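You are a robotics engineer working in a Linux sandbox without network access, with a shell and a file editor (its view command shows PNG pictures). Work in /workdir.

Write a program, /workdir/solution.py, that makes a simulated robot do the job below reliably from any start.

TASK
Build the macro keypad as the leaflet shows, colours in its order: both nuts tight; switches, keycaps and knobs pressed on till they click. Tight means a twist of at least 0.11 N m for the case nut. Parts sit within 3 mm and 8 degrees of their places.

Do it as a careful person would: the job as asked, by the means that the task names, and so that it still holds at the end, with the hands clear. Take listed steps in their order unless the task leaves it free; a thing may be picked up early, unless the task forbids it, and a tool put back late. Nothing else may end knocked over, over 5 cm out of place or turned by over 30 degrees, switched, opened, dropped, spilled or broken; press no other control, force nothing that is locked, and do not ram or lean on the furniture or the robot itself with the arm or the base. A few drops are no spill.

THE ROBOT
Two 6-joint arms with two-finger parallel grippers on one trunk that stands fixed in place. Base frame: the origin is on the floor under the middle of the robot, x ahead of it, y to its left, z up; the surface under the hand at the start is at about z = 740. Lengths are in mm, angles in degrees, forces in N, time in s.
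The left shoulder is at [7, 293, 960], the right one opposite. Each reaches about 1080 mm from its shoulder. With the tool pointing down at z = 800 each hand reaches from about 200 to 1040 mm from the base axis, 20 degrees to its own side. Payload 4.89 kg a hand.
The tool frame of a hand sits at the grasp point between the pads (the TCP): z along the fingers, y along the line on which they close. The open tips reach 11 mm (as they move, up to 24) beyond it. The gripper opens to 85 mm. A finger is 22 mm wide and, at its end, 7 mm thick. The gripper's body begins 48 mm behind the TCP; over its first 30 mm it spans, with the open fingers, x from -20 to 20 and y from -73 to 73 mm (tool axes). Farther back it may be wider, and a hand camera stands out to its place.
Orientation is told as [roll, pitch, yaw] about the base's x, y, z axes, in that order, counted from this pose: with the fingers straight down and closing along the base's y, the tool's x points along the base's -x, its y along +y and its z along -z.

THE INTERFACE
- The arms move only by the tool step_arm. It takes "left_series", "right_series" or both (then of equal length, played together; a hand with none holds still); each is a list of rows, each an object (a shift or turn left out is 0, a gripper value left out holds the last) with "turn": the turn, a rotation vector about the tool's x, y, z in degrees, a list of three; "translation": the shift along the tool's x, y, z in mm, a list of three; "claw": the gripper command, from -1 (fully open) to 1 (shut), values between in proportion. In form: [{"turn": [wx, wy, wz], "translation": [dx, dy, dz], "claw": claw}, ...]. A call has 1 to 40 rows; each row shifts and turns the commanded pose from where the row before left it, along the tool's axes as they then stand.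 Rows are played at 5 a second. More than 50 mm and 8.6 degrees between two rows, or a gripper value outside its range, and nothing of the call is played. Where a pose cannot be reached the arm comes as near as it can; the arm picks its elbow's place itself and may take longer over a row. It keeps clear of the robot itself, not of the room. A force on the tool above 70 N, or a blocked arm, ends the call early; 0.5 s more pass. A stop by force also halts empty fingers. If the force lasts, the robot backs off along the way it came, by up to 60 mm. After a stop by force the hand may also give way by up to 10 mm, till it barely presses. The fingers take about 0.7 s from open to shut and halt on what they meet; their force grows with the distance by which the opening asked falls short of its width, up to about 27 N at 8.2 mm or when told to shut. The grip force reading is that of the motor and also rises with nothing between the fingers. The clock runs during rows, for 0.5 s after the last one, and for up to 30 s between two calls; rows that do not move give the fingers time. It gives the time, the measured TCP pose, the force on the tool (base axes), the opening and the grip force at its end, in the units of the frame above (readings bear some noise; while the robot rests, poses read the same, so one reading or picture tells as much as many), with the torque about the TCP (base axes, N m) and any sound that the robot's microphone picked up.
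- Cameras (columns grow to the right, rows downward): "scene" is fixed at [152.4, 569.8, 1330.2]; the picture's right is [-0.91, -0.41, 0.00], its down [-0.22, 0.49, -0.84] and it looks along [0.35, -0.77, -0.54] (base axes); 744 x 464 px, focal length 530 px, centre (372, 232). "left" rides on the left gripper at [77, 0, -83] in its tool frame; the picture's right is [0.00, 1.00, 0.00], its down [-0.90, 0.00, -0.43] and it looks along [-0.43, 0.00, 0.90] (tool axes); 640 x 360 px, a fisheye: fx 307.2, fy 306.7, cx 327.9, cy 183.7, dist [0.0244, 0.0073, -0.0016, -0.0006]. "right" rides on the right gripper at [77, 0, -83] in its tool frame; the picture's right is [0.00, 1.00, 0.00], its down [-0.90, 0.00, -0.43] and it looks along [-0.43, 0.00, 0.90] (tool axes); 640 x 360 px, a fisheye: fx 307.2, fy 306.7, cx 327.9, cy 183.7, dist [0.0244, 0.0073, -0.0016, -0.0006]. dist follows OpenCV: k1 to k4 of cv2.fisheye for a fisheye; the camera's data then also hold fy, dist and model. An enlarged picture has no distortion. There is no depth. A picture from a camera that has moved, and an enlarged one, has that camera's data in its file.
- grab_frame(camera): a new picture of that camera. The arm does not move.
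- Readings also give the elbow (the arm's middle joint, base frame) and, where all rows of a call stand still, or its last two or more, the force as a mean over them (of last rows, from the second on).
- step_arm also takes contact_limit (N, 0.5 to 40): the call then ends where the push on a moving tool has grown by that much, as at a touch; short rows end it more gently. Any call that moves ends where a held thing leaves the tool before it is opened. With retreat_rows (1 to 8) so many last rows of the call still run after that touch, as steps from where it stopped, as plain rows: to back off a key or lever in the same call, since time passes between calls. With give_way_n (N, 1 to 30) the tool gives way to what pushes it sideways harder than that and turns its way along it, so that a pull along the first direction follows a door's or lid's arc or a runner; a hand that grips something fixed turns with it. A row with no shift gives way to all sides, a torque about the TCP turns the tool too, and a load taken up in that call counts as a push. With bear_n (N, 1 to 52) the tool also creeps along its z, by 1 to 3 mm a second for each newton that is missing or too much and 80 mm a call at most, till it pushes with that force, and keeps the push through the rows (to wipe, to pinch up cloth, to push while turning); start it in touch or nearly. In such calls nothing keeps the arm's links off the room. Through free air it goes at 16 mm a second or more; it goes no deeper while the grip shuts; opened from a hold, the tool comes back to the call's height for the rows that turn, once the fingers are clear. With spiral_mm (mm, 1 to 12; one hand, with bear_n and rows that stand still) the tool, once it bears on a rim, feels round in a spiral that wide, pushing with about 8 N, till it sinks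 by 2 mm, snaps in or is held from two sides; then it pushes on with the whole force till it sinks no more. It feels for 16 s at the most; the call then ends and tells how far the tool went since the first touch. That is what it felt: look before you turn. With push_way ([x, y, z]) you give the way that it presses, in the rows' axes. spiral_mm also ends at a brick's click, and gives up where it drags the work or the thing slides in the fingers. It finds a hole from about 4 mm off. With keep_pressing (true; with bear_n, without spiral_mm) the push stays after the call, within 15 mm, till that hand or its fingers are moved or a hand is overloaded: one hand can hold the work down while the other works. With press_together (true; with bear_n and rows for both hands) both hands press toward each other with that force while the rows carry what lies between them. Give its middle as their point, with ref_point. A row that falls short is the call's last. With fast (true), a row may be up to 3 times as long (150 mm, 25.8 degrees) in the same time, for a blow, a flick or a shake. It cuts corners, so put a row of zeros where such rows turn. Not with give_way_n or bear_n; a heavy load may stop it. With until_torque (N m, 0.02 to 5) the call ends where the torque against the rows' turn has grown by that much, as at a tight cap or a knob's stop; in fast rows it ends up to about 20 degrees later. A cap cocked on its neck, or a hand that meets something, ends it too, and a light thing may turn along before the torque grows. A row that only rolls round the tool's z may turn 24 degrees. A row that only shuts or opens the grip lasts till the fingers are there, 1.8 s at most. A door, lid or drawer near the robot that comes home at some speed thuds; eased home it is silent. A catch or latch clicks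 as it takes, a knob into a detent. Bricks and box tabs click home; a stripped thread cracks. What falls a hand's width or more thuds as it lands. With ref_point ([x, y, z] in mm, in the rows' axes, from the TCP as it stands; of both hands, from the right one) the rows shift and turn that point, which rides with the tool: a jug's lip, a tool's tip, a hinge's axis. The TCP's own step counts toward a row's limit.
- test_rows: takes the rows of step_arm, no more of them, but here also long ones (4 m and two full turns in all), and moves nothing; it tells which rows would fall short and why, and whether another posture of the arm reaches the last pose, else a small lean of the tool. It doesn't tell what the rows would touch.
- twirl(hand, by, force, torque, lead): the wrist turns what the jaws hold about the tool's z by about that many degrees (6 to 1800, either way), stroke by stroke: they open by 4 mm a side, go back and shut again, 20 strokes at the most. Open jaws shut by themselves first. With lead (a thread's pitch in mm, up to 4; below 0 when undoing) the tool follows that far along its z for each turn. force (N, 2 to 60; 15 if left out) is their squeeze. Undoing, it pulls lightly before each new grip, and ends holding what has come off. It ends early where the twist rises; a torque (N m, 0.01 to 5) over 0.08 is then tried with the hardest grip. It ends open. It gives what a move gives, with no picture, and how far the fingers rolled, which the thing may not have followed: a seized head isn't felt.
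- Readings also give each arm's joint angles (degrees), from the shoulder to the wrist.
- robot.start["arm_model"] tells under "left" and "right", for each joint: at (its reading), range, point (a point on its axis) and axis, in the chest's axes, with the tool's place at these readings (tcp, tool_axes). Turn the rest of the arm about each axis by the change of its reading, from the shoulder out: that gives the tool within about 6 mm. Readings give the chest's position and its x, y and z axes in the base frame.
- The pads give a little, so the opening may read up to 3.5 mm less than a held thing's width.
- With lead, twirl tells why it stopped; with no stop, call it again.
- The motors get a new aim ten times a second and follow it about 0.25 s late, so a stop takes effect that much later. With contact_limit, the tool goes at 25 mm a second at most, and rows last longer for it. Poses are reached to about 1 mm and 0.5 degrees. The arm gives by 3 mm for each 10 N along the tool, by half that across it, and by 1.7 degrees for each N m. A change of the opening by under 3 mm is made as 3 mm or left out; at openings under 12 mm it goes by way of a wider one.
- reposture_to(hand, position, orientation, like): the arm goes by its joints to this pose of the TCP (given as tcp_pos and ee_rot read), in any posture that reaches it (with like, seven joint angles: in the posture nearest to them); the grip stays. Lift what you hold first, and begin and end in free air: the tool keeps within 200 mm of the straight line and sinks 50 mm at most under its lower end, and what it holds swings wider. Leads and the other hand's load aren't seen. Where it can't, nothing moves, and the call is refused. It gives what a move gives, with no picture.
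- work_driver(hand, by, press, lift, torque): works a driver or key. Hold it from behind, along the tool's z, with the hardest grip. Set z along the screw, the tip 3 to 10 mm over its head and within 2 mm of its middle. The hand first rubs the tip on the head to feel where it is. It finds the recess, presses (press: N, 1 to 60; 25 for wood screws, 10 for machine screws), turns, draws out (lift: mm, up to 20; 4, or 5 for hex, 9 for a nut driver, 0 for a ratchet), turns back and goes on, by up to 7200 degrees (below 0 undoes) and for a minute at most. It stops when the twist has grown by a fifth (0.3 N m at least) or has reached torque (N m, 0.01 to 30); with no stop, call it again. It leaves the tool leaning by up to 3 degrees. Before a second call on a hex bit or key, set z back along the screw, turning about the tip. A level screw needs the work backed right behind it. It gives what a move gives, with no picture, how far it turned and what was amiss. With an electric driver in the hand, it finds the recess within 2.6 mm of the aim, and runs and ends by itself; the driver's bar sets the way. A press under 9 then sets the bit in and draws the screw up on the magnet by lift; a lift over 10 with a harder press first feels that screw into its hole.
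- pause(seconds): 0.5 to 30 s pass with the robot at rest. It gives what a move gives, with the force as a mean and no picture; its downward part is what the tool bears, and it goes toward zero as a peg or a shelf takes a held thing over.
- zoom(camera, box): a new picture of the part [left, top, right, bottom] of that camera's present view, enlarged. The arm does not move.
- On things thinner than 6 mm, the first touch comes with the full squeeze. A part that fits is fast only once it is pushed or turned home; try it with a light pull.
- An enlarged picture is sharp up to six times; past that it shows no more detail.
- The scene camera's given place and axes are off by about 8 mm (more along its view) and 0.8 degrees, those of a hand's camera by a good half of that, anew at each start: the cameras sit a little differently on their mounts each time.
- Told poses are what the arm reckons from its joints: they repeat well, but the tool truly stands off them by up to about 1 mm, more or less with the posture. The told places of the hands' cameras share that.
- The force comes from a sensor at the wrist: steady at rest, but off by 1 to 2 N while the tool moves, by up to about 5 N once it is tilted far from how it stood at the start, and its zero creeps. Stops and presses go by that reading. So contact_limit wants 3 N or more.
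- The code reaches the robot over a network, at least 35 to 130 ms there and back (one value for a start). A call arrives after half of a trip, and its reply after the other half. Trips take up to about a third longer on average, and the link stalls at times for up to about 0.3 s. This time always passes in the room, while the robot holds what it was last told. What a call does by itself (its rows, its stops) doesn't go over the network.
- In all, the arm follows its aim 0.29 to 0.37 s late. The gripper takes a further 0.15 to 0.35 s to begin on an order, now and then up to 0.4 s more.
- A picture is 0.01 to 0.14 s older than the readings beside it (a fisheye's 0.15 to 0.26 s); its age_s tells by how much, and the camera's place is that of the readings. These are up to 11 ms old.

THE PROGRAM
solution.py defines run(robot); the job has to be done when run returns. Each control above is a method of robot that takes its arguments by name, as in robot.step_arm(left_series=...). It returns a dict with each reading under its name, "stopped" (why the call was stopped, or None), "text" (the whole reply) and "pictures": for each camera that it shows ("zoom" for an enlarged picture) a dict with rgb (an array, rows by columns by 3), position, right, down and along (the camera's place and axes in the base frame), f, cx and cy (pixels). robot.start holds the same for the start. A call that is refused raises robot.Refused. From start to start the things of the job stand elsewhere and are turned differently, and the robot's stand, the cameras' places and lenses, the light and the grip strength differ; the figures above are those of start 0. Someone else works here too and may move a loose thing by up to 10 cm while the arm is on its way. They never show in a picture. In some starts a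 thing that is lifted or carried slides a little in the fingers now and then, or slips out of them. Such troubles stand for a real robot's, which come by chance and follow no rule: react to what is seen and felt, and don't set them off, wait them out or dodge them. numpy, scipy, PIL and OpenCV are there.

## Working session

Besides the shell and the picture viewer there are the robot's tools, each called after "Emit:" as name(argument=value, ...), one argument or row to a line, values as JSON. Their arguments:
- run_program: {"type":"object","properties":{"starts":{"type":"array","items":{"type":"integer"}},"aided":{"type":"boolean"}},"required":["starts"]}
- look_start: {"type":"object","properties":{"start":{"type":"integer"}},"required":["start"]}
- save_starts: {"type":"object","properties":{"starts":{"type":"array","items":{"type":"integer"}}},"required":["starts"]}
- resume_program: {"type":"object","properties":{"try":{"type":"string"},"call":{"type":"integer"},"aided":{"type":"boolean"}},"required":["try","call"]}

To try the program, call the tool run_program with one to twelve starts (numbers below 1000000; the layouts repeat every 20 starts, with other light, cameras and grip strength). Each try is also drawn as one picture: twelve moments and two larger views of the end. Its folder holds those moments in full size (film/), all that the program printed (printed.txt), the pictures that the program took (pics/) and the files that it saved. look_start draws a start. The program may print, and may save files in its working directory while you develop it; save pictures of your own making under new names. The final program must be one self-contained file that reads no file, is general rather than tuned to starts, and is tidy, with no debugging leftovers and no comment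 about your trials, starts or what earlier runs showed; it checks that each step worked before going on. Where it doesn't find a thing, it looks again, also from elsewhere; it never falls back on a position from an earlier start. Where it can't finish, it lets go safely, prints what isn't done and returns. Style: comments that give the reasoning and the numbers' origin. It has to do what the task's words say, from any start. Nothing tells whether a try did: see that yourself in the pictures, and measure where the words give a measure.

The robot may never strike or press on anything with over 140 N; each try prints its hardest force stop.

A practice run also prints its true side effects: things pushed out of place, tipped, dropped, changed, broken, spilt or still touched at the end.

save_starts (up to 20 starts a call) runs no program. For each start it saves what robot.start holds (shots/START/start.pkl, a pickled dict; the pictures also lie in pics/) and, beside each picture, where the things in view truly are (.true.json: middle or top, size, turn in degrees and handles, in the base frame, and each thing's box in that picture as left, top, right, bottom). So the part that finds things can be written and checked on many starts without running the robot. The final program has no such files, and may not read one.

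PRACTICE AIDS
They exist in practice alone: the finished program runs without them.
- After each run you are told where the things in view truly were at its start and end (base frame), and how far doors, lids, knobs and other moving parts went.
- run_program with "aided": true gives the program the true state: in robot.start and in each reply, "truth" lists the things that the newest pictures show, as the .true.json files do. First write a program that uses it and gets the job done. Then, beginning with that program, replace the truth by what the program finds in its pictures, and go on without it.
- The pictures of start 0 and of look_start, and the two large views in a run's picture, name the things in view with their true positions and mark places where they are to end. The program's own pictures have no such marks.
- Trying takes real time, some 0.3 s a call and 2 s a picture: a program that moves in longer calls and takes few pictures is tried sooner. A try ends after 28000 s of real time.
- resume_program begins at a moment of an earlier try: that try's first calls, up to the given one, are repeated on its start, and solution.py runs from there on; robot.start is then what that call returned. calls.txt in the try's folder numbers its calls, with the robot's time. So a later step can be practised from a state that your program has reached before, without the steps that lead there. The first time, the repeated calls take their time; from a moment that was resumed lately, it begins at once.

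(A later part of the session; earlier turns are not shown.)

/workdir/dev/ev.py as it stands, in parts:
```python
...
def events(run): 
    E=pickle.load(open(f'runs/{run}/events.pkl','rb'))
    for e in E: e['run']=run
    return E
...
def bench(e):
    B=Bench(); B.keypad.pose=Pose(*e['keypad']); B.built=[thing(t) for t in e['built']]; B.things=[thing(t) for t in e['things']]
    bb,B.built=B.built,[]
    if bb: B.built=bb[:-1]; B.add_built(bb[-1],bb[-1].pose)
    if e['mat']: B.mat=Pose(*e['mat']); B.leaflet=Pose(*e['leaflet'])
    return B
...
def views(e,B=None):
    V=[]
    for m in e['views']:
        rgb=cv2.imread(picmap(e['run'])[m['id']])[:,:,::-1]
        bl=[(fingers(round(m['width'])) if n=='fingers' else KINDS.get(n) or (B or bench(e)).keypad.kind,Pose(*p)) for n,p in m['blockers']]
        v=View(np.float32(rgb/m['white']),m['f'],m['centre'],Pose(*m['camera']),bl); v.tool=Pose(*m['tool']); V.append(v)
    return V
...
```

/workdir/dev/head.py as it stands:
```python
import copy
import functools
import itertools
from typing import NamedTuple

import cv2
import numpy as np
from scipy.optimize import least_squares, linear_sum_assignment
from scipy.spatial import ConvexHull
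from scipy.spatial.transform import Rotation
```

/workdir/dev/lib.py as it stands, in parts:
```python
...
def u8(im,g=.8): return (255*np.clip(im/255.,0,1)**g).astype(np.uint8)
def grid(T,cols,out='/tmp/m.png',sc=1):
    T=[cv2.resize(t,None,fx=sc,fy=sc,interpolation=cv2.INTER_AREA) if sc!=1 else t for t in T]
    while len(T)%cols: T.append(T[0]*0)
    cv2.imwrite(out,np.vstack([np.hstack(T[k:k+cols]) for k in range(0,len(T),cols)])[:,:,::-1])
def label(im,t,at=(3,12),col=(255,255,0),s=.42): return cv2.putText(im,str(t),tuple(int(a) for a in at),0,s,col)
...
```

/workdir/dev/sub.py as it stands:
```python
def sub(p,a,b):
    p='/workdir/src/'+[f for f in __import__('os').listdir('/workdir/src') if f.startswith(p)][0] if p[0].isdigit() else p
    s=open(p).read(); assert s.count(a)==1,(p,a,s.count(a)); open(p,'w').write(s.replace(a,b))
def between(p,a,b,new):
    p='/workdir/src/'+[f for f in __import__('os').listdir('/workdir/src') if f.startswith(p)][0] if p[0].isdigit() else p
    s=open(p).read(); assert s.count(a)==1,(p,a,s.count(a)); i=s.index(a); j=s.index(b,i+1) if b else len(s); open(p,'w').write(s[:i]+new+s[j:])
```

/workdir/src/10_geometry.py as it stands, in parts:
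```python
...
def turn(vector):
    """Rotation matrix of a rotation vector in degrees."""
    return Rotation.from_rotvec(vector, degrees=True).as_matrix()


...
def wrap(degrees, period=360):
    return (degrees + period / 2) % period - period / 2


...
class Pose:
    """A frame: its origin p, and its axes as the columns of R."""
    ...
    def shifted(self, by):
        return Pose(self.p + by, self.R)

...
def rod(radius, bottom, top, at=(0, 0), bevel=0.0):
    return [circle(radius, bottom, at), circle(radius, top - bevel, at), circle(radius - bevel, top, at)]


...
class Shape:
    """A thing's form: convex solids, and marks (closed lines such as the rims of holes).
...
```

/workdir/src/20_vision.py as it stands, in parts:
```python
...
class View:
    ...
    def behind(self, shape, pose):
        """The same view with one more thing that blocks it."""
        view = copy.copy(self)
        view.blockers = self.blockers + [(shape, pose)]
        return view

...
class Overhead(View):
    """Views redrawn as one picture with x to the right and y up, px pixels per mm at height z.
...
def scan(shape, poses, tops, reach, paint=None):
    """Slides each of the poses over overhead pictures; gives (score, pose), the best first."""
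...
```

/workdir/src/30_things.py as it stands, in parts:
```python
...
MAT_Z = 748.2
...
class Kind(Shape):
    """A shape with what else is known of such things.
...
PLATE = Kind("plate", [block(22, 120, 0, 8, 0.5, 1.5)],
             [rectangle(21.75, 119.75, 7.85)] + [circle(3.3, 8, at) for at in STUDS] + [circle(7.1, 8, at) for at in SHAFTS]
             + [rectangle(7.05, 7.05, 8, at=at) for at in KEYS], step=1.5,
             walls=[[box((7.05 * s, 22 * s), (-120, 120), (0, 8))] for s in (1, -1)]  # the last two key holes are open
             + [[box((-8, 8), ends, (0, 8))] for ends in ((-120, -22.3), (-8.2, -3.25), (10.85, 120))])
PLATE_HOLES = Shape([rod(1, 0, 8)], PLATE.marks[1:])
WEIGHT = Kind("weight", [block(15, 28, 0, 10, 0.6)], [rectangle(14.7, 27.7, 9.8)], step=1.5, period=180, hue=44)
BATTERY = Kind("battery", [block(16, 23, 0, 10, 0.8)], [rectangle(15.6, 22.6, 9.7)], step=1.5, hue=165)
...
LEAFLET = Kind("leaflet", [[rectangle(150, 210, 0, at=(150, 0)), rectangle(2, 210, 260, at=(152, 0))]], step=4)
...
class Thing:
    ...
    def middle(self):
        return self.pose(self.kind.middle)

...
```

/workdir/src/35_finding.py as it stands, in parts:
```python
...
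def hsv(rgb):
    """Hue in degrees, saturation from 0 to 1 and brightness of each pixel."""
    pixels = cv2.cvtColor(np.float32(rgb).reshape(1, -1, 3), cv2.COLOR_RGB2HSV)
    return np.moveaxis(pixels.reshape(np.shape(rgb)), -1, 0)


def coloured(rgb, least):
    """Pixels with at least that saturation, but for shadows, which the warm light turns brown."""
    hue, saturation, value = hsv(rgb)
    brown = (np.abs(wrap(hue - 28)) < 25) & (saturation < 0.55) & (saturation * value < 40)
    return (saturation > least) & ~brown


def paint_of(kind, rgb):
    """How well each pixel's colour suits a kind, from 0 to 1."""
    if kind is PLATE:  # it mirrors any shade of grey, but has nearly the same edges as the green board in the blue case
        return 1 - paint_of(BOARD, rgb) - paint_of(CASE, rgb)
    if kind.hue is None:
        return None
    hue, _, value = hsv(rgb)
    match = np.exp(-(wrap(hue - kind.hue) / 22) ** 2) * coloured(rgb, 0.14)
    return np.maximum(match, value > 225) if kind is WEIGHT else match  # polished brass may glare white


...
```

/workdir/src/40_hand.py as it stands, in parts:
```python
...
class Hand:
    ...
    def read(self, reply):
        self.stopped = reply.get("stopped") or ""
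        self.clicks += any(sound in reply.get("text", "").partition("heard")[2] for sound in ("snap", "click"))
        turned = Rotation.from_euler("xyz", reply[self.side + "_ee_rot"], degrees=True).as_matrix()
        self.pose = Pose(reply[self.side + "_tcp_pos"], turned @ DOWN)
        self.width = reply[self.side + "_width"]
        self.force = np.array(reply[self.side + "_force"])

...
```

```bash
cd /workdir; grep -v "feel left" runs/027_start3/log.txt | cut -c1-170 | sed -n 10,110p
```

```text
    72 c39 leaflet ['red', 'orange', 'yellow', 'green', 'blue', 'white']
    72 c39 TAKE weight
    76 c45    fit board [800.5 -46.3 758.3] y0.0 t0.5 q0.60 d [0.56 0.31 0.31]
    76 c45   pick board right [800.2 -92.4 793.8] y0.0 t0.5 w 6 gap 4 risk 4.3
    91 c49    picked w 5.5
    91 c49   set down board [553.  -47.3 740. ] y0.0 t0.0 tool [553.1 -93.3 775.7] y0.0 t0.0
   124 c77    fit board [553.  -47.7 740.2] y-0.1 t0.0 q0.53 d [  1.42   5.36 -13.  ]
   124 c77    fit plate [877.5 -47.5 748.2] y0.2 t0.0 q0.42 d [-0.01  0.04 -0.  ]
   124 c77    fit plate [640.4  29.4 762.2] y-0.0 t0.0 q0.00 d [0. 0. 0.]
   124 c77    fit battery [868.4 226.4 748.2] y-21.2 t0.0 q0.58 d [-0.02  0.03 -0.  ]
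   124 c77    fit weight [783.6 -10.2 748.2] y86.5 t0.0 q0.43 d [-0.06 -0.18  0.  ]
   124 c77 survey [707.2 -47.5 748.2] y0.0 t0.0 {'boa': 1, 'pla': 1, 'bat': 1, 'wei': 1, 'kno': 2, 'nut': 2, 'ora': 1, 'yel': 1, 'swi': 6, 'red': 1, 'gre': 1, 'blu': 1, '
   160 c81    fit weight [785.3  -9.7 748.2] y86.0 t0.0 q0.66 d [ 1.72  0.54 -0.  ]
   160 c81   pick weight left [785.3  -9.7 771.2] y-94.0 t0.0 w 56 gap 4 risk 6.1
   169 c85    picked w 55.9
   173 c87    keypad q0.69 d [0.6  0.61] [707.9 -46.9 748.2] y0.1 t0.0
   173 c88    check_hold weight q0.80 d [-0.65  0.2  -0.  ] rot [ 0.31  1.96 -0.18]
   173 c88    check_hold weight q0.79 d [-0.23  0.42 -0.5 ] rot [0.84 2.26 0.32]
   182 c94    keypad q0.67 d [0.47 0.3 ] [708.4 -46.6 748.2] y0.1 t0.0
   182 c94    seat_error weight q0.84 d [-0.3  -0.49 -0.1 ] rot [-0.03 -0.48 -0.1 ]
   182 c94 TAKE battery
   187 c98    fit battery [869.9 227.5 748.2] y-21.3 t0.0 q0.62 d [1.5  1.12 0.  ]
   187 c98   pick battery left [869.9 227.5 773. ] y-21.3 t0.0 w 46 gap 4 risk 3.1
   196 c102    picked w 46.0
   199 c104    keypad q0.72 d [-0.88  0.07] [707.6 -46.6 748.2] y-0.0 t0.0
   199 c105    check_hold battery q0.86 d [-0.49  0.08 -0.  ] rot [ 0.2  -0.6   0.07]
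   199 c105    check_hold battery q0.86 d [-0.36  0.06 -0.17] rot [ 0.22 -0.47  0.08]
   208 c111    keypad q0.67 d [ 0.46 -0.22] [708.  -46.8 748.2] y0.1 t0.0
   208 c111    seat_error battery q0.82 d [-0.15 -0.15  0.45] rot [ 0.21 -0.77 -0.36]
   208 c111 TAKE board
   212 c117    fit board [554.3 -48.3 740.2] y-0.0 t0.0 q0.34 d [ 1.32 -0.59 -0.  ]
   212 c117   pick board left [554.3 -94.3 775.7] y-0.0 t0.0 w 6 gap 4 risk 4.4
   223 c120 TROUBLE the fingers closed to 0 mm at the board
   248 c145    fit board [ 525.9 -114.7  740.2] y0.1 t0.0 q0.51 d [ -0.28  -1.49 -13.  ]
   248 c145    fit plate [878.1 -46.  748.2] y0.0 t0.0 q0.51 d [ 0.02 -0.    0.  ]
   248 c145 survey [707.  -46.5 748.2] y0.1 t0.0 {'boa': 1, 'pla': 1, 'nut': 2, 'kno': 2, 'yel': 1, 'ora': 1, 'swi': 6, 'red': 1, 'gre': 1, 'blu': 1, 'whi': 1}
   248 c145 TAKE board
   282 c151    fit board [ 526.4 -114.9  740.2] y0.1 t0.0 q0.73 d [ 0.5  -0.24 -0.  ]
   282 c151   pick board right [ 526.5 -160.9  775.7] y0.1 t0.0 w 6 gap 4 risk 4.3
   296 c155    picked w 5.5
   298 c158    keypad q0.63 d [0.84 0.55] [707.9 -46.  748.2] y0.1 t0.0
   298 c160    check_hold board q0.70 d [-0.97 -0.34  0.  ] rot [0.01 1.93 0.04]
   298 c160    check_hold board q0.72 d [-1.08 -0.24  0.29] rot [-0.02  1.62  0.03]
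   308 c167    seat_error board q0.79 d [-0.05 -0.34  0.08] rot [0.17 0.37 0.08]
   308 c167 TAKE plate
   314 c173    fit plate [879.1 -46.1 748.2] y0.1 t0.0 q0.65 d [ 0.94 -0.14  0.  ]
   314 c173   pick plate right [879.1 -46.1 772.3] y90.1 t0.0 w 44 gap 4 risk 3.4
   328 c177    picked w 43.9
   330 c180    keypad q0.70 d [-0.23 -0.56] [707.6 -46.5 748.2] y0.1 t0.0
   330 c182    check_hold plate q0.71 d [-0.23 -0.04 -0.  ] rot [0.11 0.14 0.07]
   330 c182    check_hold plate q0.72 d [-0.13 -0.04 -0.15] rot [0.08 0.19 0.07]
   332 c183 DROP plate [35.33  0.71 43.4 ] 0
   334 c184 TROUBLE test drop
   358 c208    fit plate [640.1  32.3 748.2] y-180.0 t0.0 q0.00 d [0. 0. 0.]
   358 c208    fit plate [742.1 -44.4 764.5] y0.2 t47.5 q0.46 d [-9.26 -0.04  2.28]
   358 c208 survey [707.1 -46.1 748.2] y-0.0 t0.0 {'pla': 1, 'nut': 2, 'kno': 2, 'ora': 1, 'yel': 1, 'swi': 6, 'red': 1, 'gre': 1, 'blu': 1, 'whi': 1}
   358 c208 TAKE plate
   396 c214    fit plate [743.  -44.8 764.4] y0.1 t45.9 q0.64 d [ 0.99 -0.44 -0.08]
   396 c214   pick plate right [757.  -50.6 790.5] y-179.9 t1.9 w 5 gap 2 risk 12.1
   411 c218    picked w 4.8
   411 c218   set down plate [552.9 -47.3 740.6] y-180.0 t0.0 tool [562.2 -41.6 768.4] y0.0 t44.0
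   432 c229    fit plate [553.1 -46.9 740.2] y-179.9 t0.0 q0.60 d [-0.3  -0.37 -0.  ]
   432 c229   pick plate right [553.1 -46.9 764.3] y90.1 t0.0 w 44 gap 4 risk 3.3
   446 c233    picked w 43.9
   452 c236    keypad q0.68 d [0.56 0.51] [707.7 -45.6 748.2] y0.1 t0.0
   452 c238    check_hold plate q0.70 d [-0.46  0.07 -0.  ] rot [-0.71 -0.42  0.04]
   452 c238    check_hold plate q0.71 d [-0.37  0.06 -0.17] rot [-0.75 -0.38  0.05]
   455 c239 DROP plate [-44.65  -4.31  66.44] -9
   457 c240    ! step_arm None heard: thud 
   457 c240 TROUBLE test drop
   480 c263    fit plate [603.6 -40.7 747. ] y-12.4 t10.2 q0.41 d [ 1.78 -0.29 -1.22]
   480 c263    fit plate [654.3 -50.8 762.2] y-179.5 t0.0 q0.00 d [0. 0. 0.]
   480 c263 survey [707.2 -46.5 748.2] y0.1 t0.0 {'pla': 1, 'kno': 2, 'nut': 2, 'ora': 1, 'yel': 1, 'swi': 6, 'gre': 1, 'blu': 1, 'whi': 1}
   480 c263 TAKE plate
   516 c269    fit plate [604.4 -40.1 745.9] y-12.5 t8.1 q0.47 d [ 0.73  0.58 -1.05]
   516 c269   pick plate left [601.  -39.8 769.8] y-102.5 t8.1 w 44 gap 4 risk 3.4
   530 c273    picked w 43.9
   533 c276    keypad q0.61 d [0.79 0.49] [708.  -46.  748.2] y0.1 t0.0
   533 c278    check_hold plate q0.65 d [-0.62  0.16 -0.  ] rot [-0.35  0.3   0.37]
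   533 c278    check_hold plate q0.74 d [-0.08  0.06 -0.87] rot [0.86 0.65 0.3 ]
   535 c279 DROP plate [25.51 22.13 67.02] 2
   536 c280 TROUBLE test drop
   559 c303    fit plate [640.2 -39.5 748.2] y-179.9 t0.0 q0.00 d [0. 0. 0.]
   559 c303    fit plate [641.6 -40.3 762.2] y-179.9 t0.0 q0.00 d [0. 0. 0.]
   559 c303 survey [707.1 -46.4 748.2] y0.0 t0.0 {'kno': 2, 'nut': 2, 'swi': 6, 'yel': 1, 'gre': 1, 'blu': 1, 'whi': 1}
   559 c303 TAKE plate
   559 c303 TROUBLE no plate is to be seen
   609 c325    fit plate [639.3 -38.6 748.2] y-0.1 t0.0 q0.00 d [0. 0. 0.]
   609 c325    fit plate [640.6 -41.  762.2] y179.9 t0.0 q0.00 d [0. 0. 0.]
   609 c325 survey [707.1 -46.7 748.2] y0.1 t0.0 {'kno': 2, 'nut': 2, 'ora': 1, 'yel': 1, 'swi': 6, 'gre': 1, 'blu': 1, 'whi': 1}
   609 c325 TAKE plate
   609 c325 TROUBLE no plate is to be seen
   659 c347    fit plate [640.4 -37.5 748.2] y-180.0 t0.0 q0.00 d [0. 0. 0.]
   659 c347    fit plate [641.7 -42.7 762.2] y0.0 t0.0 q0.00 d [0. 0. 0.]
   659 c347 survey [706.9 -46.3 748.2] y0.1 t0.0 {'nut': 2, 'kno': 2, 'yel': 1, 'ora': 1, 'swi': 6, 'gre': 1, 'blu': 1, 'whi': 1}
   659 c347 TAKE plate
   659 c347 TROUBLE no plate is to be seen
   710 c369    fit plate [639.3 -38.7 748.2] y0.0 t0.0 q0.00 d [0. 0. 0.]
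   710 c369    fit plate [640.5 -64.7 762.2] y179.9 t0.0 q0.00 d [0. 0. 0.]
   710 c369 survey [707.2 -46.5 748.2] y-0.1 t0.0 {'kno': 2, 'nut': 2, 'ora': 1, 'yel': 1, 'swi': 6, 'gre': 1, 'blu': 1, 'whi': 1}
   710 c369 TAKE plate
```

View /workdir/runs/027_start3/film.png

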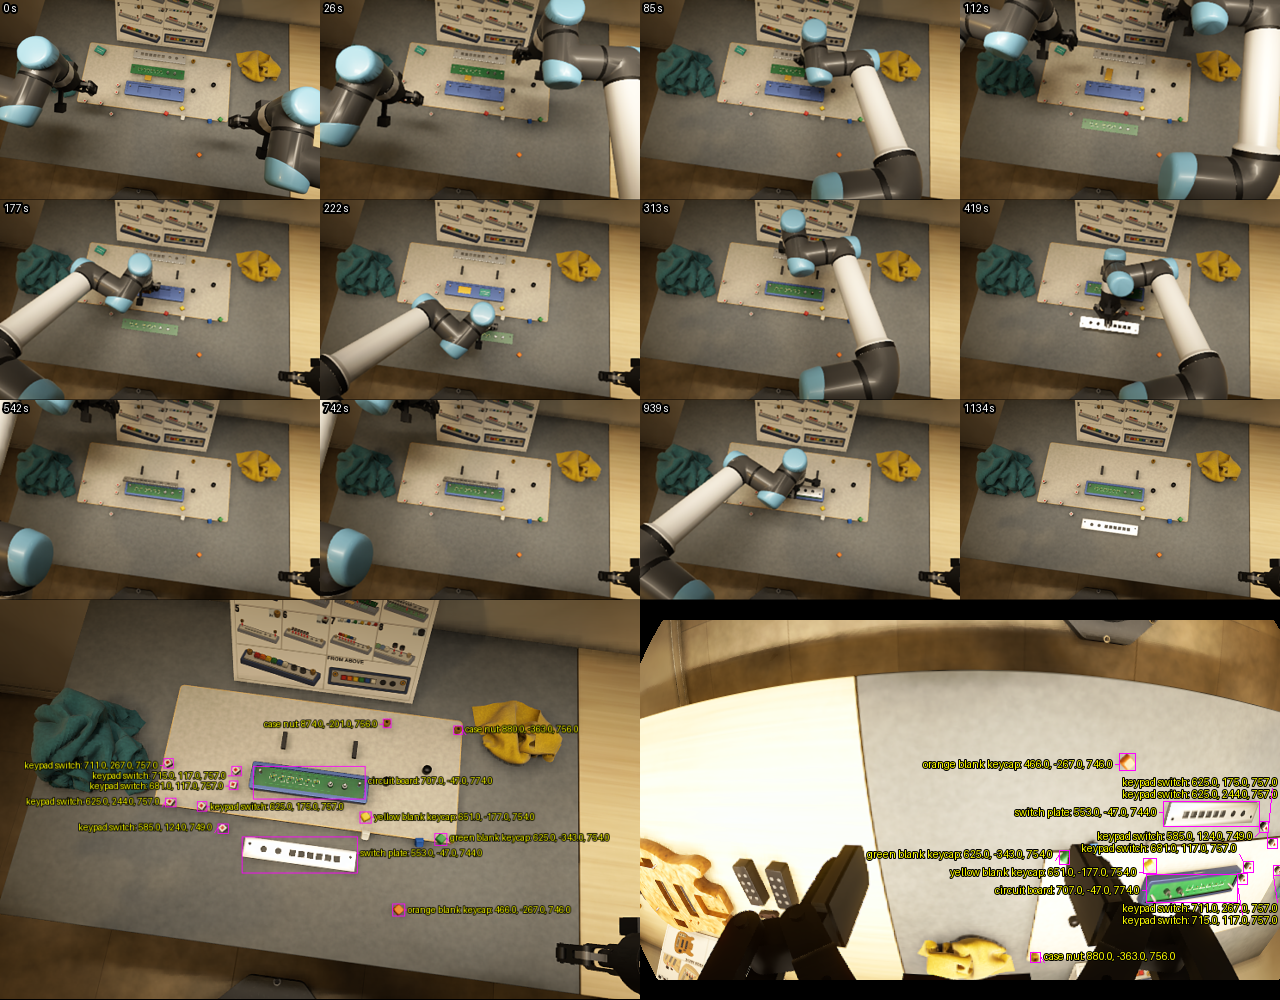

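```bash
cd /workdir; cat runs/027_start3/log.txt | cut -c1-150 | awk '$1>760' | grep -v "survey\|TAKE" | head -70; echo; cat runs/027_start6/log.txt | cut -c1-150 | awk '$1>270' | grep -v "survey\|TAKE\|check_hold\|keypad q\|q0.00" | head -60
```

```text
   810 c413    fit plate [639.3 -41.4 748.2] y-180.0 t0.0 q0.00 d [0. 0. 0.]
   810 c413    fit plate [741.2 -24.4 766.1] y0.2 t48.5 q0.34 d [-10.07   0.01   3.9 ]
   847 c419    fit plate [742.7 -24.2 765.7] y-0.0 t47.8 q0.53 d [ 1.54  0.21 -0.43]
   847 c419   pick plate left [757.6 -29.9 791.3] y180.0 t3.8 w 5 gap 2 risk 12.1
   858 c421    feel left 0.4 F [0.  1.1 0.7] off [-0.5 -0. ] 
   862 c423    picked w 4.8
   862 c423   set down plate [553.2 -32.3 739.6] y-180.0 t0.0 tool [562.2 -26.6 768.4] y0.0 t44.0
   871 c425    feel left -0.6 F [-0.9  1.4  0.9] off [ 0.37 -0.1 ]  at [-154.08   14.63   -1.31] l 0
   873 c426    feel left 1.4 F [-0.6  1.9  2.8] off [-1.16  0.1 ] stop at [-153.88   14.43   -7.08] l 0
   882 c434    fit plate [553.4 -32.  740.2] y179.3 t0.0 q0.58 d [ 0.06  0.37 -0.  ]
   882 c434   pick plate left [553.4 -32.  764.3] y-90.7 t0.0 w 44 gap 4 risk 3.3
   891 c436    feel left 0.1 F [0.1 1.1 0.6] off [ 0.38 -0.02] 
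   895 c438    picked w 43.9
   902 c441    keypad q0.51 d [ 0.3  -0.52] [707.5 -47.  748.2] y-0.0 t0.0
   902 c443    check_hold plate q0.69 d [-0.36  0.02 -0.  ] rot [-0.08  0.27 -0.05]
   902 c443    check_hold plate q0.70 d [-0.18  0.01 -0.25] rot [ 0.29  0.35 -0.06]
   908 c446    feel left 13.7 F [0.4 1.5 1.3] off [0.24 0.15] stop at [ 0.18  0.16 33.1 ] l 90
   912 c449    feel left 13.9 F [-0.1  1.6  1.2] off [-0.34  0.53] stop at [ 1.43 -0.4  33.3 ] l 90
   916 c452    feel left 14.0 F [-0.6  1.4  1.2] off [0.08 0.11] stop at [ 0.51  0.8  33.4 ] l 90
   920 c455    feel left 14.2 F [-0.2  1.1  1.2] off [-0.12  0.11] stop at [-0.39  0.6  33.6 ] l 90
   925 c458    feel left 14.1 F [ 0.1  1.  -0.9] off [0.16 0.18] stop at [-0.68  0.1  33.5 ] l 90
   929 c461    feel left 13.9 F [-0.4  1.6  1.1] off [0.24 0.11] stop at [-0.39 -0.6  33.3 ] l 90
   933 c464    feel left 14.0 F [0.7 1.5 1. ] off [0.02 0.16] stop at [ 0.59 -0.84 33.4 ] l 90
   938 c467    feel left 14.0 F [-0.2  1.7  0.8] off [0.36 0.01] stop at [ 1.79  0.3  33.4 ] l 90
   942 c470    feel left 14.1 F [-0.2  0.9  1.2] off [-0.19  0.31] stop at [ 1.19  1.3  33.5 ] l 90
   946 c473    feel left 13.9 F [0.1 0.9 0.2] off [ 0.5  -0.09] stop at [-1.01  2.   33.3 ] l 90
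   950 c476    feel left 14.0 F [-0.1  1.1 -1.1] off [-0.41  0.61] stop at [-1.21 -0.52 33.4 ] l 90
   955 c479    feel left 13.9 F [-0.3  1.5  0.7] off [ 0.35 -0.09] stop at [-1.01 -1.32 33.3 ] l 90
   959 c482    feel left 13.9 F [-0.2  2.4  1.2] off [0.3  0.33] stop at [ 1.23 -1.34 33.3 ] l 90
   960 c483 TROUBLE the plate doesn't go in
   962 c484   set down plate [553.2 -47.3 740.8] y-179.9 t0.3 tool [553.1 -47.3 765. ] y-90.0 t0.0
   972 c486    feel left 0.3 F [-0.3  1.4 -1.2] off [0.15 0.52]  at [-154.93   -0.49    0.9 ] l -90
   974 c487    feel left 0.2 F [-0.2  1.4 -0.7] off [0.05 0.32]  at [-154.73   -0.39   -7.5 ] l -90
  1000 c512    fit plate [596.3 -51.7 748.2] y0.8 t0.0 q0.00 d [0. 0. 0.]
  1000 c512    fit plate [641.8 -62.2 762.2] y-179.9 t0.0 q0.00 d [0. 0. 0.]
  1000 c512 TROUBLE no plate is to be seen
  1050 c534    fit plate [595.9 -52.8 748.2] y-0.1 t0.0 q0.00 d [0. 0. 0.]
  1050 c534    fit plate [640.5 -34.9 762.2] y0.0 t0.0 q0.00 d [0. 0. 0.]
  1050 c534 TROUBLE no plate is to be seen
  1100 c556    fit plate [596.1 -51.6 748.2] y179.6 t0.0 q0.00 d [0. 0. 0.]
  1100 c556    fit plate [641.1 -41.3 762.2] y0.1 t0.0 q0.00 d [0. 0. 0.]
  1100 c556 TROUBLE no plate is to be seen
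  1134 c557 END built 3 real 1880

   278 c174    fit plate [584.6 -46.6 771.2] y0.4 t30.1 q0.42 d [-5.53 -0.14  9.02]
   313 c180    fit plate [584.5 -46.9 771.4] y0.3 t31.3 q0.54 d [-0.12 -0.33  0.15]
   313 c180   pick plate right [597.1 -46.9 792. ] y90.3 t31.3 w 44 gap 4 risk 3.4
   327 c182    feel left -0.2 F [-0.3  0.4  1.2] off [-0.25 -0.1 ] 
   330 c184    picked w 43.9
   330 c184   set down plate [718.4 -45.8 748.7] y0.0 t0.0 tool [718.4 -45.8 772.3] y90.0 t0.0
   336 c186    feel left 1.0 F [-0.1 -0.1 -1.7] off [ 0.37 -0.36]  at [159.8    1.33   9.43] r 90
   338 c187    feel left 0.2 F [ 0.2 -0.3 -1.6] off [ 0.37 -0.26]  at [159.9    1.33   0.33] r 90
   344 c195    fit plate [718.3 -45.3 748.2] y0.2 t0.0 q0.65 d [ 0.15  0.13 -0.  ]
   344 c195   pick plate right [718.3 -45.3 772.3] y90.2 t0.0 w 44 gap 4 risk 3.4
   354 c197    feel left 0.2 F [0.2 0.3 0.2] off [ 0.12 -0.15] 
   357 c199    picked w 43.9
   361 c205 DROP plate [24.47 -8.24 66.12] 12
   363 c206 TROUBLE test drop
   384 c229    fit plate [605.1 -51.3 760.9] y2.0 t26.8 q0.49 d [-3.    0.04 -1.27]
   420 c235    fit plate [605.4 -51.1 760.5] y2.0 t26.9 q0.68 d [ 0.24  0.18 -0.48]
   420 c235   pick plate left [614.5   8.8 783. ] y-88.0 t26.9 w 44 gap 4 risk 5.1
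   431 c237    feel left 8.3 F [-0.1 -1.8  2. ] off [ 0.25 -0.1 ] stop
   432 c238    feel left 8.3 F [ 0.1 -1.6  2.1] off [ 0.15 -0.34] stop
   432 c238 TROUBLE the fingers touched something on their way to the plate
   455 c262    fit plate [605.1 -51.5 760.4] y1.8 t26.6 q0.43 d [-3.43  0.26 -1.82]
   491 c268    fit plate [605.4 -51.9 760.1] y2.1 t27.2 q0.62 d [ 0.33 -0.38 -0.31]
   491 c268   pick plate right [614.5   8.  782.6] y92.1 t27.2 w 44 gap 2 risk 21.4
   502 c270    feel left 8.1 F [0.  0.8 1.7] off [0.16 0.33] stop
   503 c271    feel left 8.1 F [-0.8  1.   2.5] off [0.28 0.35] stop
   503 c271 TROUBLE the fingers touched something on their way to the plate
   526 c295    fit plate [605.3 -51.2 759.8] y2.0 t26.5 q0.52 d [-3.23 -0.   -2.44]
   563 c301    fit plate [605.6 -51.3 760.6] y2.1 t26.0 q0.51 d [ 0.36 -0.09  0.88]
   563 c301   pick plate left [616.2 -51.3 782.3] y-87.9 t26.0 w 44 gap 4 risk 3.3
   577 c303    feel left -0.4 F [ 0.  -1.3  1.1] off [ 0.77 -0.28] 
   581 c305    picked w 43.9
   581 c305   set down plate [718.4 -45.  748.5] y-0.0 t0.0 tool [718.4 -45.8 772.3] y-90.0 t0.0
   585 c307    feel left 0.4 F [ 0.2  0.  -1.9] off [-0.27  0.06]  at [160.33   2.4    8.71] l -90
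   587 c308    feel left 1.0 F [-0.2  0.   0.4] off [-0.17 -0.54]  at [160.97   2.26   1.01] l -90
   594 c316    fit plate [719.1 -44.7 748.2] y-0.3 t0.0 q0.59 d [ 0.22  0.16 -0.  ]
   594 c316   pick plate left [719.1 -44.7 772.3] y-90.3 t0.0 w 44 gap 4 risk 3.3
   606 c318    feel left -0.0 F [ 0.1 -0.1  0.2] off [0.   0.43] 
   609 c320    picked w 43.9
   609 c320   set down plate [ 388.1 -119.6  740.1] y-0.0 t0.0 tool [ 388.1 -119.7  764.3] y-90.0 t0.0
   615 c322    feel left -0.2 F [ 0.  -0.4 -1.4] off [-0.52  0.02]  at [-169.74  -72.51   -0.3 ] l -90
   617 c323    feel left 0.2 F [-0.1 -0.1 -1.7] off [-0.82  0.12]  at [-169.84  -72.16   -8.2 ] l -90
   623 c331    fit plate [ 388.  -119.1  740.2] y-0.2 t0.0 q0.48 d [-0.03 -0.22 -0.  ]
   623 c331   pick plate left [ 388.  -119.1  764.3] y-90.2 t0.0 w 44 gap 4 risk 3.2
   634 c333    feel left 0.6 F [0.  0.2 0.6] off [ 0.2  -0.43] 
   637 c335    picked w 43.9
   643 c341 DROP plate [-7.93 -1.19 43.4 ] 0
   644 c342 TROUBLE test drop
   667 c366    fit plate [549.9 -47.3 780.7] y1.2 t31.2 q0.39 d [ 0.13 -0.38 18.53]
   703 c372    fit plate [550.4 -47.4 780.5] y1.3 t33.2 q0.62 d [ 0.5  -0.13 -0.22]
   703 c372   pick plate right [535.8  12.3 800.8] y91.3 t33.2 w 44 gap 4 risk 7.0
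   716 c374    feel left -0.2 F [ 0.7 -0.1 -0.1] off [ 0.23 -0.25] 
   720 c376    picked w 43.9
   720 c376   set down plate [718.4 -46.  748.4] y0.0 t0.0 tool [718.4  14.2 772.3] y90.0 t0.0
   725 c378    feel left 0.1 F [ 0.1  0.  -1.8] off [-0.23 -0.36]  at [159.93   0.3    8.4 ] r 90
   727 c379    feel left 0.1 F [-0.1  0.  -2. ] off [-0.03 -0.26]  at [160.03   0.5    0.1 ] r 90
   733 c387    fit plate [718.7 -45.9 748.2] y0.3 t0.0 q0.65 d [ 0.47  0.19 -0.  ]
   733 c387   pick plate right [718.7 -45.9 772.3] y90.3 t0.0 w 44 gap 4 risk 3.4
   745 c389    feel left 0.2 F [0.2 0.2 0. ] off [-0.12 -0.41] 
   749 c391    picked w 43.9
   749 c391   set down plate [ 388.1 -119.6  740. ] y0.0 t0.0 tool [ 388.1 -119.7  764.3] y90.0 t0.0
```

```bash
cd /workdir; export OMP_NUM_THREADS=1 OPENBLAS_NUM_THREADS=1; free -m; cat dev/lib.py | head -40; cat > /tmp/t8.py <<'E'
exec(open('/workdir/dev/ev.py').read())
import resource
E=[e for e in events('027_start3') if e['tag']=='survey' and e['views'][-1]['id'] in (303,347,512)]
T=[]
for e in E:
    V=views(e)
    for v in V[-2:]+V[4:6]: T.append(label(cv2.resize(u8(v.rgb,.8),(400,400),interpolation=cv2.INTER_AREA),str(e['views'][-1]['id'])))
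grid(T,4)
B=bench(e); B.read(V,e['middle']); print(resource.getrusage(0).ru_maxrss/1e3)
E
python /tmp/t8.py
```

```text
               total        used        free      shared  buff/cache   available
Mem:            3984         356        3523          13         337        3628
Swap:              0           0           0
"""exec the program's sources into this namespace + offline helpers"""
import glob,json,pickle,time,sys,os
os.chdir('/workdir')
exec(open('dev/head.py').read())
for _f in sorted(glob.glob('src/[1-9]*.py')): exec(compile(open(_f).read(),_f,'exec'))
np.set_printoptions(suppress=True,precision=2,linewidth=170)
Pose.__repr__=lambda s:f'{s.p.round(1)} y{s.yaw:.1f} t{s.tilt:.1f}'
_G,_X=pickle.load(open('data/fcal.pkl','rb')); _GAUGE=np.array([0,-.15,-.7,-.12,0,0])
CASES=[(560,-100),(560,0),(560,-100),(710,-50),(610,50),(610,50),(560,-50),(660,50),(610,0),(660,-150),(660,0),(710,0),(710,-50),(560,0),(610,-100),(560,0),(710,-150),(560,-150),(710,-100),(560,50)]
def sv(s,n):
    c=json.load(open(f'data/sv{s}/{n:02d}.json')); h=[0,1,0,0,1,1,0,0,1,1,0,1,0,1,0,1][n]; x=_X[2*s+h]+_GAUGE
    U,_,Vt=np.linalg.svd(np.array([c['right'],c['down'],c['along']]).T); R=U@Vt
    v=View(cv2.imread(f'data/sv{s}/{n:02d}.png')[:,:,::-1].copy(),c['f'],(c['cx']-.5,c['cy']-.5),Pose(np.array(c['position'])+R@x[:3],R@turn(x[3:])))
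    if 'MOUNT' in globals():
        tool=Pose(c['position'],R)*MOUNT.inverse(); v.blockers=[(fingers(85),tool)]
    return v
def truth(s):
    T={}
    for f in glob.glob(f'shots/{s}/pics/*.true.json'):
        for t in json.load(open(f))['things']: T[(t['name'],tuple(t['centre']))]=t
    return list(T.values())
def draw(im,v,shape,pose,col=(0,255,255),r=0):
    for u in v.project(shape.edges(pose,v)[0]): cv2.circle(im,tuple(np.round(np.clip(u,-9999,9999)).astype(int)),r,col,-1)
    return im
def u8(im,g=.8): return (255*np.clip(im/255.,0,1)**g).astype(np.uint8)
def grid(T,cols,out='/tmp/m.png',sc=1):
    T=[cv2.resize(t,None,fx=sc,fy=sc,interpolation=cv2.INTER_AREA) if sc!=1 else t for t in T]
    while len(T)%cols: T.append(T[0]*0)
    cv2.imwrite(out,np.vstack([np.hstack(T[k:k+cols]) for k in range(0,len(T),cols)])[:,:,::-1])
def label(im,t,at=(3,12),col=(255,255,0),s=.42): return cv2.putText(im,str(t),tuple(int(a) for a in at),0,s,col)
def svs(s):
    V=[sv(s,n) for n in range(2,10)]
    for h in (0,1):
        Vs=[V[i] for i in ((0,1,4,5),(2,3,6,7))[h]]
        px=np.vstack([v.rgb[::8,::8].reshape(-1,3) for v in Vs]).astype(float)+2
        g=np.median(px/px.mean(1,keepdims=True),0)
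        for v in Vs: v.rgb=np.float32(v.rgb/g)
    return V
449.844
```

View /tmp/m.png

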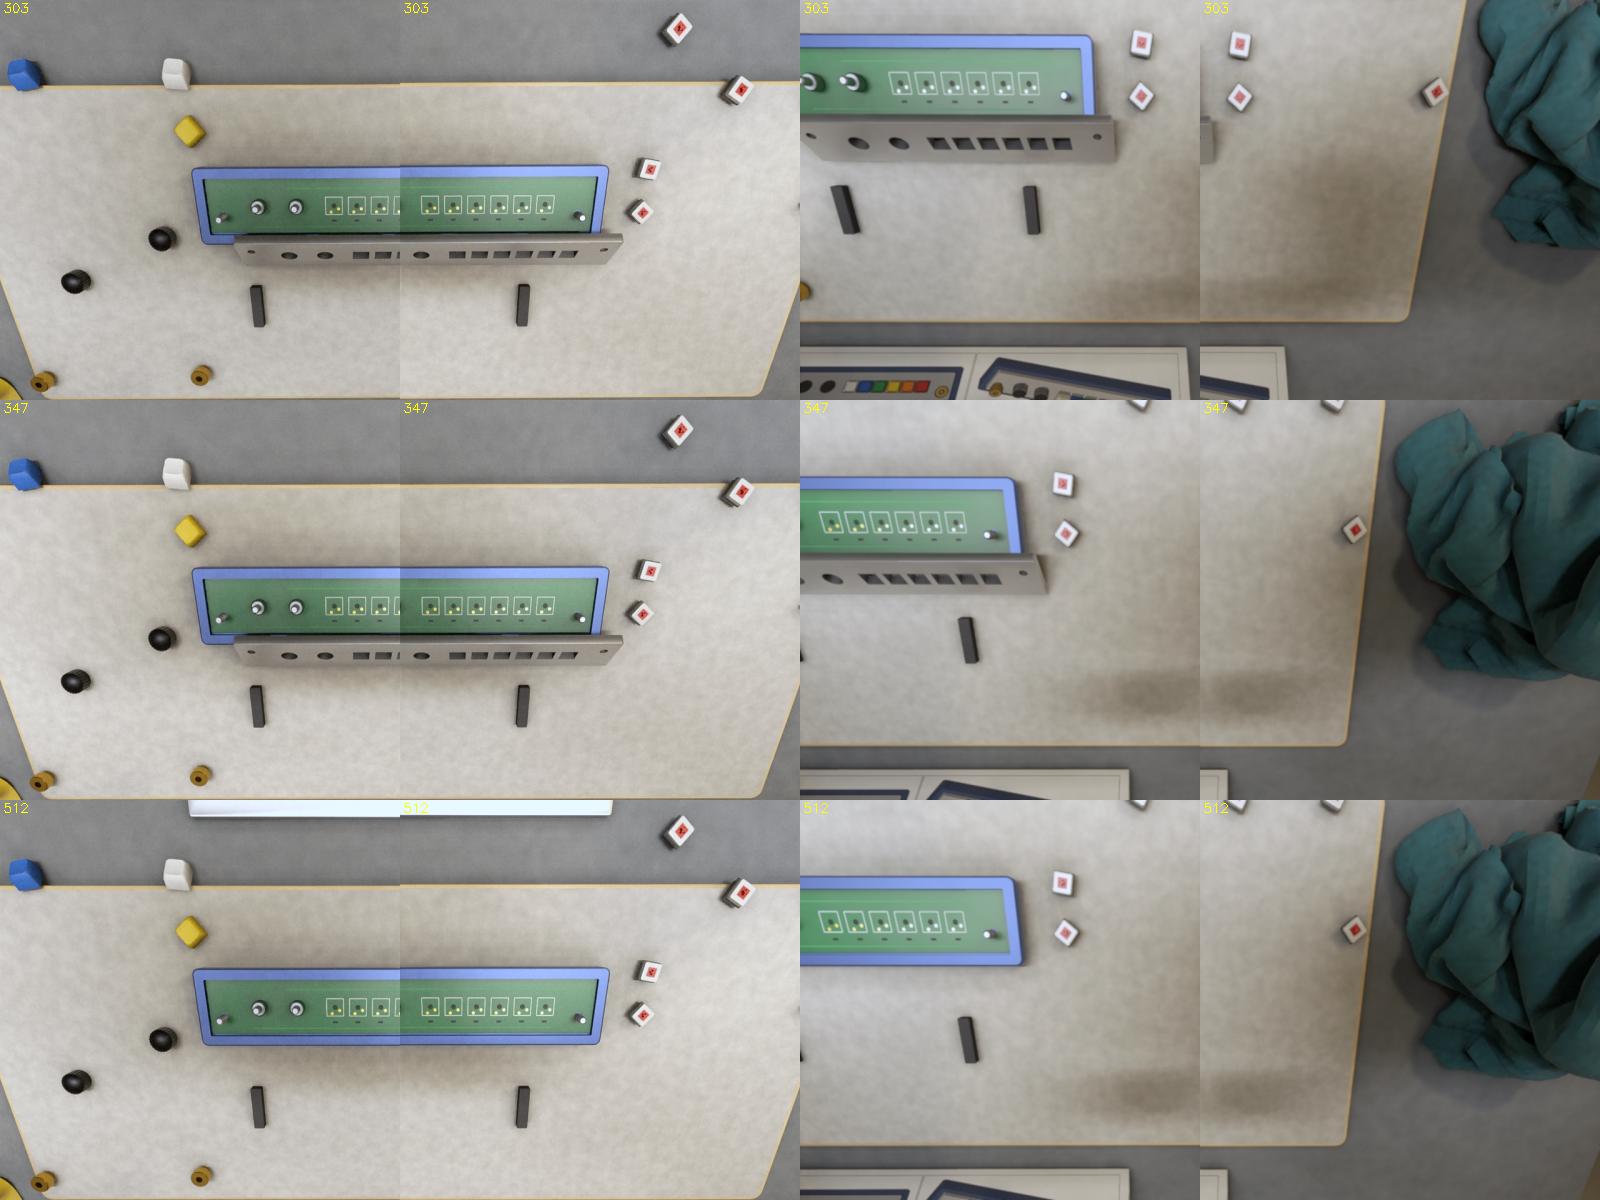

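```bash
cd /workdir; export OMP_NUM_THREADS=1 OPENBLAS_NUM_THREADS=1; cat > /tmp/t9.py <<'E'
exec(open('/workdir/dev/ev.py').read())
PH=Kind("holes",[rod(1,0,8)],PLATE.marks[1:],step=1.5)
def holes(views,middle,reach):
    top=Overhead(views,middle,np.add(reach,60),middle[2]+8,0.7)
    poses=[Pose(middle,turn(Z*yaw)) for yaw in range(0,360,4)]
    r=scan(PH,poses,[top],reach,paint_of(PLATE,top.rgb))
    far=next((s for s,p in r if np.linalg.norm(p((0,30,0))-r[0][1]((0,30,0)))>60),0)
    return r[0],far
for a in sys.argv[1:]:
  run,_,ids=a.partition(':'); run=run.replace('_','_start')
  for e in events(run):
    if e['tag']!='survey' or (ids and str(e['views'][-1]['id']) not in ids.split(',')) or len(e['built'])>3: continue
    W=views(e); B=bench(e); t=time.time()
    if B.leaflet:
        for v in W: v.blockers.append((LEAFLET,B.leaflet.shifted(X*12)))
    V=[v.behind(B.keypad.kind,B.keypad.pose) for v in W]
    (s,p),f=holes(V,np.r_[e['middle'][:2],MAT_Z],(320,450)); t=time.time()-t
    (s2,p2),f2=holes(W[-2:],B.keypad.pose.p+Z*14,(70,130))
    print(run[2:],e['views'][-1]['id'],f'{s:.2f}/{f:.2f}',p,f'{t:.0f}s | {s2:.2f}/{f2:.2f}',p2,flush=True)
E
(python /tmp/t9.py 027_3 026_4:32,81,189 & python /tmp/t9.py 027_6 026_16:32,202; wait)
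```

```text
7_start6 36 1.73/1.25 [729.3 -46.3 748.2] y0.0 t0.0 4s | 1.19/1.19 [597.9 -49.1 762.2] y0.0 t0.0
7_start3 36 1.81/1.23 [878.2 -47.2 748.2] y0.0 t0.0 4s | 1.18/1.17 [762.5  40.  762.2] y176.0 t0.0
7_start3 77 1.80/1.24 [876.9 -47.3 748.2] y0.0 t0.0 4s | 1.19/1.17 [666.9  29.9 762.2] y180.0 t0.0
7_start6 94 1.70/1.22 [729.5 -47.3 748.2] y0.0 t0.0 4s | 1.19/1.14 [596.6   9.8 762.2] y0.0 t0.0
7_start3 145 1.84/1.25 [878.  -46.8 748.2] y0.0 t0.0 4s | 1.20/1.15 [749.4 -48.2 762.2] y0.0 t0.0
7_start6 174 1.27/1.19 [ 769.6 -303.9  748.2] y0.0 t0.0 4s | 1.48/1.12 [591.  -46.8 762.2] y0.0 t0.0
7_start3 208 1.32/1.26 [754.8 -43.7 748.2] y0.0 t0.0 4s | 1.51/1.15 [750.5 -43.7 762.2] y0.0 t0.0
7_start6 229 1.44/1.21 [612.3 -51.6 748.2] y0.0 t0.0 4s | 1.54/1.13 [608.  -51.6 762.2] y0.0 t0.0
7_start3 263 1.55/1.23 [602.  -39.9 748.2] y-12.0 t0.0 4s | 1.24/1.19 [746.3 -24.2 762.2] y0.0 t0.0
7_start6 262 1.42/1.25 [610.9 -52.8 748.2] y4.0 t0.0 4s | 1.56/1.12 [608.1 -51.3 762.2] y0.0 t0.0
7_start3 303 1.24/1.22 [682.3  34.  748.2] y0.0 t0.0 4s | 1.41/1.13 [749.5 -23.2 762.2] y0.0 t0.0
7_start6 295 1.45/1.21 [611.9 -51.6 748.2] y0.0 t0.0 4s | 1.54/1.10 [607.7 -51.6 762.2] y0.0 t0.0
7_start3 325 1.26/1.25 [752.8 -60.7 748.2] y0.0 t0.0 4s | 1.42/1.12 [750.  -23.6 762.2] y0.0 t0.0
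7_start6 366 1.29/1.19 [ 768.  -303.2  748.2] y0.0 t0.0 4s | 1.37/1.11 [549.4 -48.9 762.2] y0.0 t0.0
7_start3 347 1.27/1.24 [754.2 -59.6 748.2] y0.0 t0.0 4s | 1.41/1.14 [749.9 -22.5 762.2] y0.0 t0.0
6_start16 32 1.85/1.21 [ 880.  -146.1  748.2] y0.0 t0.0 4s | 1.08/1.08 [ 711.4 -248.9  762.2] y-84.0 t0.0
7_start3 369 1.26/1.23 [681.2  36.6 748.2] y0.0 t0.0 4s | 1.44/1.13 [749.8 -24.8 762.2] y0.0 t0.0
6_start16 202 1.32/1.22 [ 760.5 -143.4  748.2] y-4.0 t0.0 4s | 1.05/1.04 [ 776.2 -153.4  762.2] y148.0 t0.0
7_start3 391 1.25/1.23 [748.6 -23.6 748.2] y0.0 t0.0 4s | 1.44/1.13 [750.  -23.6 762.2] y0.0 t0.0
7_start3 413 1.27/1.24 [753.  -60.7 748.2] y0.0 t0.0 4s | 1.42/1.13 [750.2 -23.5 762.2] y0.0 t0.0
7_start3 512 1.24/1.24 [ 807.5 -364.2  748.2] y88.0 t0.0 4s | 1.24/1.17 [747.5 -47.  762.2] y0.0 t0.0
7_start3 534 1.26/1.23 [681.5  36.3 748.2] y0.0 t0.0 4s | 1.22/1.19 [745.8 -49.4 762.2] y0.0 t0.0
7_start3 556 1.23/1.23 [ 733.1 -131.2  748.2] y180.0 t0.0 4s | 1.19/1.17 [747.3 -99.8 762.2] y0.0 t0.0
6_start4 32 1.25/1.25 [844.8 -27.9 748.2] y180.0 t0.0 4s | 1.20/1.12 [682.   66.4 762.2] y8.0 t0.0
6_start4 81 1.23/1.22 [582.5 -24.3 748.2] y0.0 t0.0 4s | 1.08/1.06 [678.3  24.3 762.2] y-148.0 t0.0
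6_start4 189 1.26/1.22 [652.5  89.9 748.2] y180.0 t0.0 4s | 1.08/1.06 [678.2  25.6 762.2] y-148.0 t0.0
```

```bash
cd /workdir; export OMP_NUM_THREADS=1 OPENBLAS_NUM_THREADS=1; cat > /tmp/t8.py <<'E'
exec(open('/workdir/dev/ev.py').read())
e=[e for e in events('027_start3') if e['tag']=='survey' and e['views'][-1]['id'] in (512,)][0]
V=views(e)
top=Overhead(V,np.array([600,-50,0]),(200,200),756,1.0)
T=[u8(top.rgb),u8(np.repeat(paint_of(PLATE,top.rgb)[...,None]*255,3,2)),u8(np.repeat(np.linalg.norm(top.grain,axis=2)[...,None]*255,3,2))]
for v in V[8:9]: T.append(cv2.resize(u8(v.rgb,.8),(400,400),interpolation=cv2.INTER_AREA))
grid(T,4)
E
python /tmp/t8.py
```

```text
(no output)
```

View /tmp/m.png

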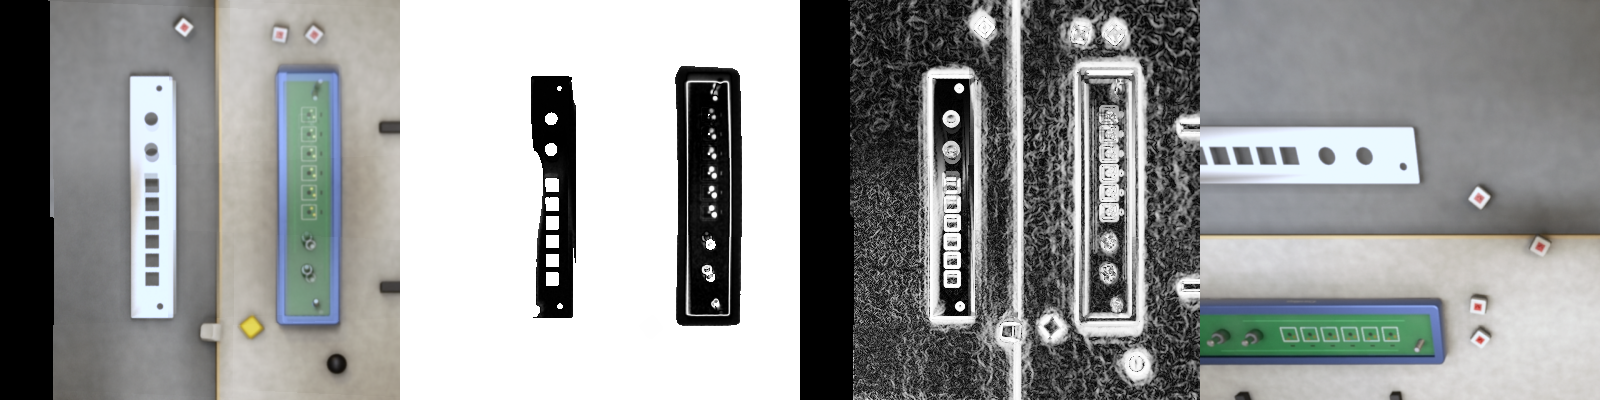

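```bash
cd /workdir; export OMP_NUM_THREADS=1 OPENBLAS_NUM_THREADS=1; cat dev/sub.py; python - <<'E'
exec(open('dev/sub.py').read())
between('35','def coloured(rgb, least):','def paint_of','''def coloured(rgb, least):
    """Pixels with at least that saturation.

    The warm light turns shadows brown, and the white balance turns glare pale blue: neither counts.
    """
    hue, saturation, value = hsv(rgb)
    brown = (np.abs(wrap(hue - 28)) < 25) & (saturation < 0.55) & (saturation * value < 40)
    return (saturation > least) & ~brown & (value * (1 - saturation) < 200)


''')
sub('30','''PLATE_HOLES = Shape([rod(1, 0, 8)], PLATE.marks[1:])
''','''PLATE_HOLES = Kind("holes", [rod(1, 0, 8)], PLATE.marks[1:], step=1.5)
STUD_HOLES = Kind("holes", [rod(0.1, 0, 0.1)], PLATE.marks[1:3], step=0.7)
''')
E
grep -n "calibrate" runs/02[67]*/log.txt | awk '{print $(NF-2),$(NF-1),$NF}' | head -20
```

```text
def sub(p,a,b):
    p='/workdir/src/'+[f for f in __import__('os').listdir('/workdir/src') if f.startswith(p)][0] if p[0].isdigit() else p
    s=open(p).read(); assert s.count(a)==1,(p,a,s.count(a)); open(p,'w').write(s.replace(a,b))
def between(p,a,b,new):
    p='/workdir/src/'+[f for f in __import__('os').listdir('/workdir/src') if f.startswith(p)][0] if p[0].isdigit() else p
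    s=open(p).read(); assert s.count(a)==1,(p,a,s.count(a)); i=s.index(a); j=s.index(b,i+1) if b else len(s); open(p,'w').write(s[:i]+new+s[j:])
[1.14 1.02 0.84]
[1.1 1.03 0.87]
[1.14 1.04 0.82]
[1.12 1.04 0.84]
[1.12 1.01 0.87]
1.02 0.9 ]
[1.15 1.03 0.82]
[1.1 1.03 0.86]
[1.19 1. 0.81]
[1.12 1.02 0.86]
[1.08 1.03 0.89]
[1.1 1.01 0.89]
[1.11 1.03 0.87]
[1.12 1.02 0.86]
[1.14 1.04 0.81]
1.03 0.8 ]
```

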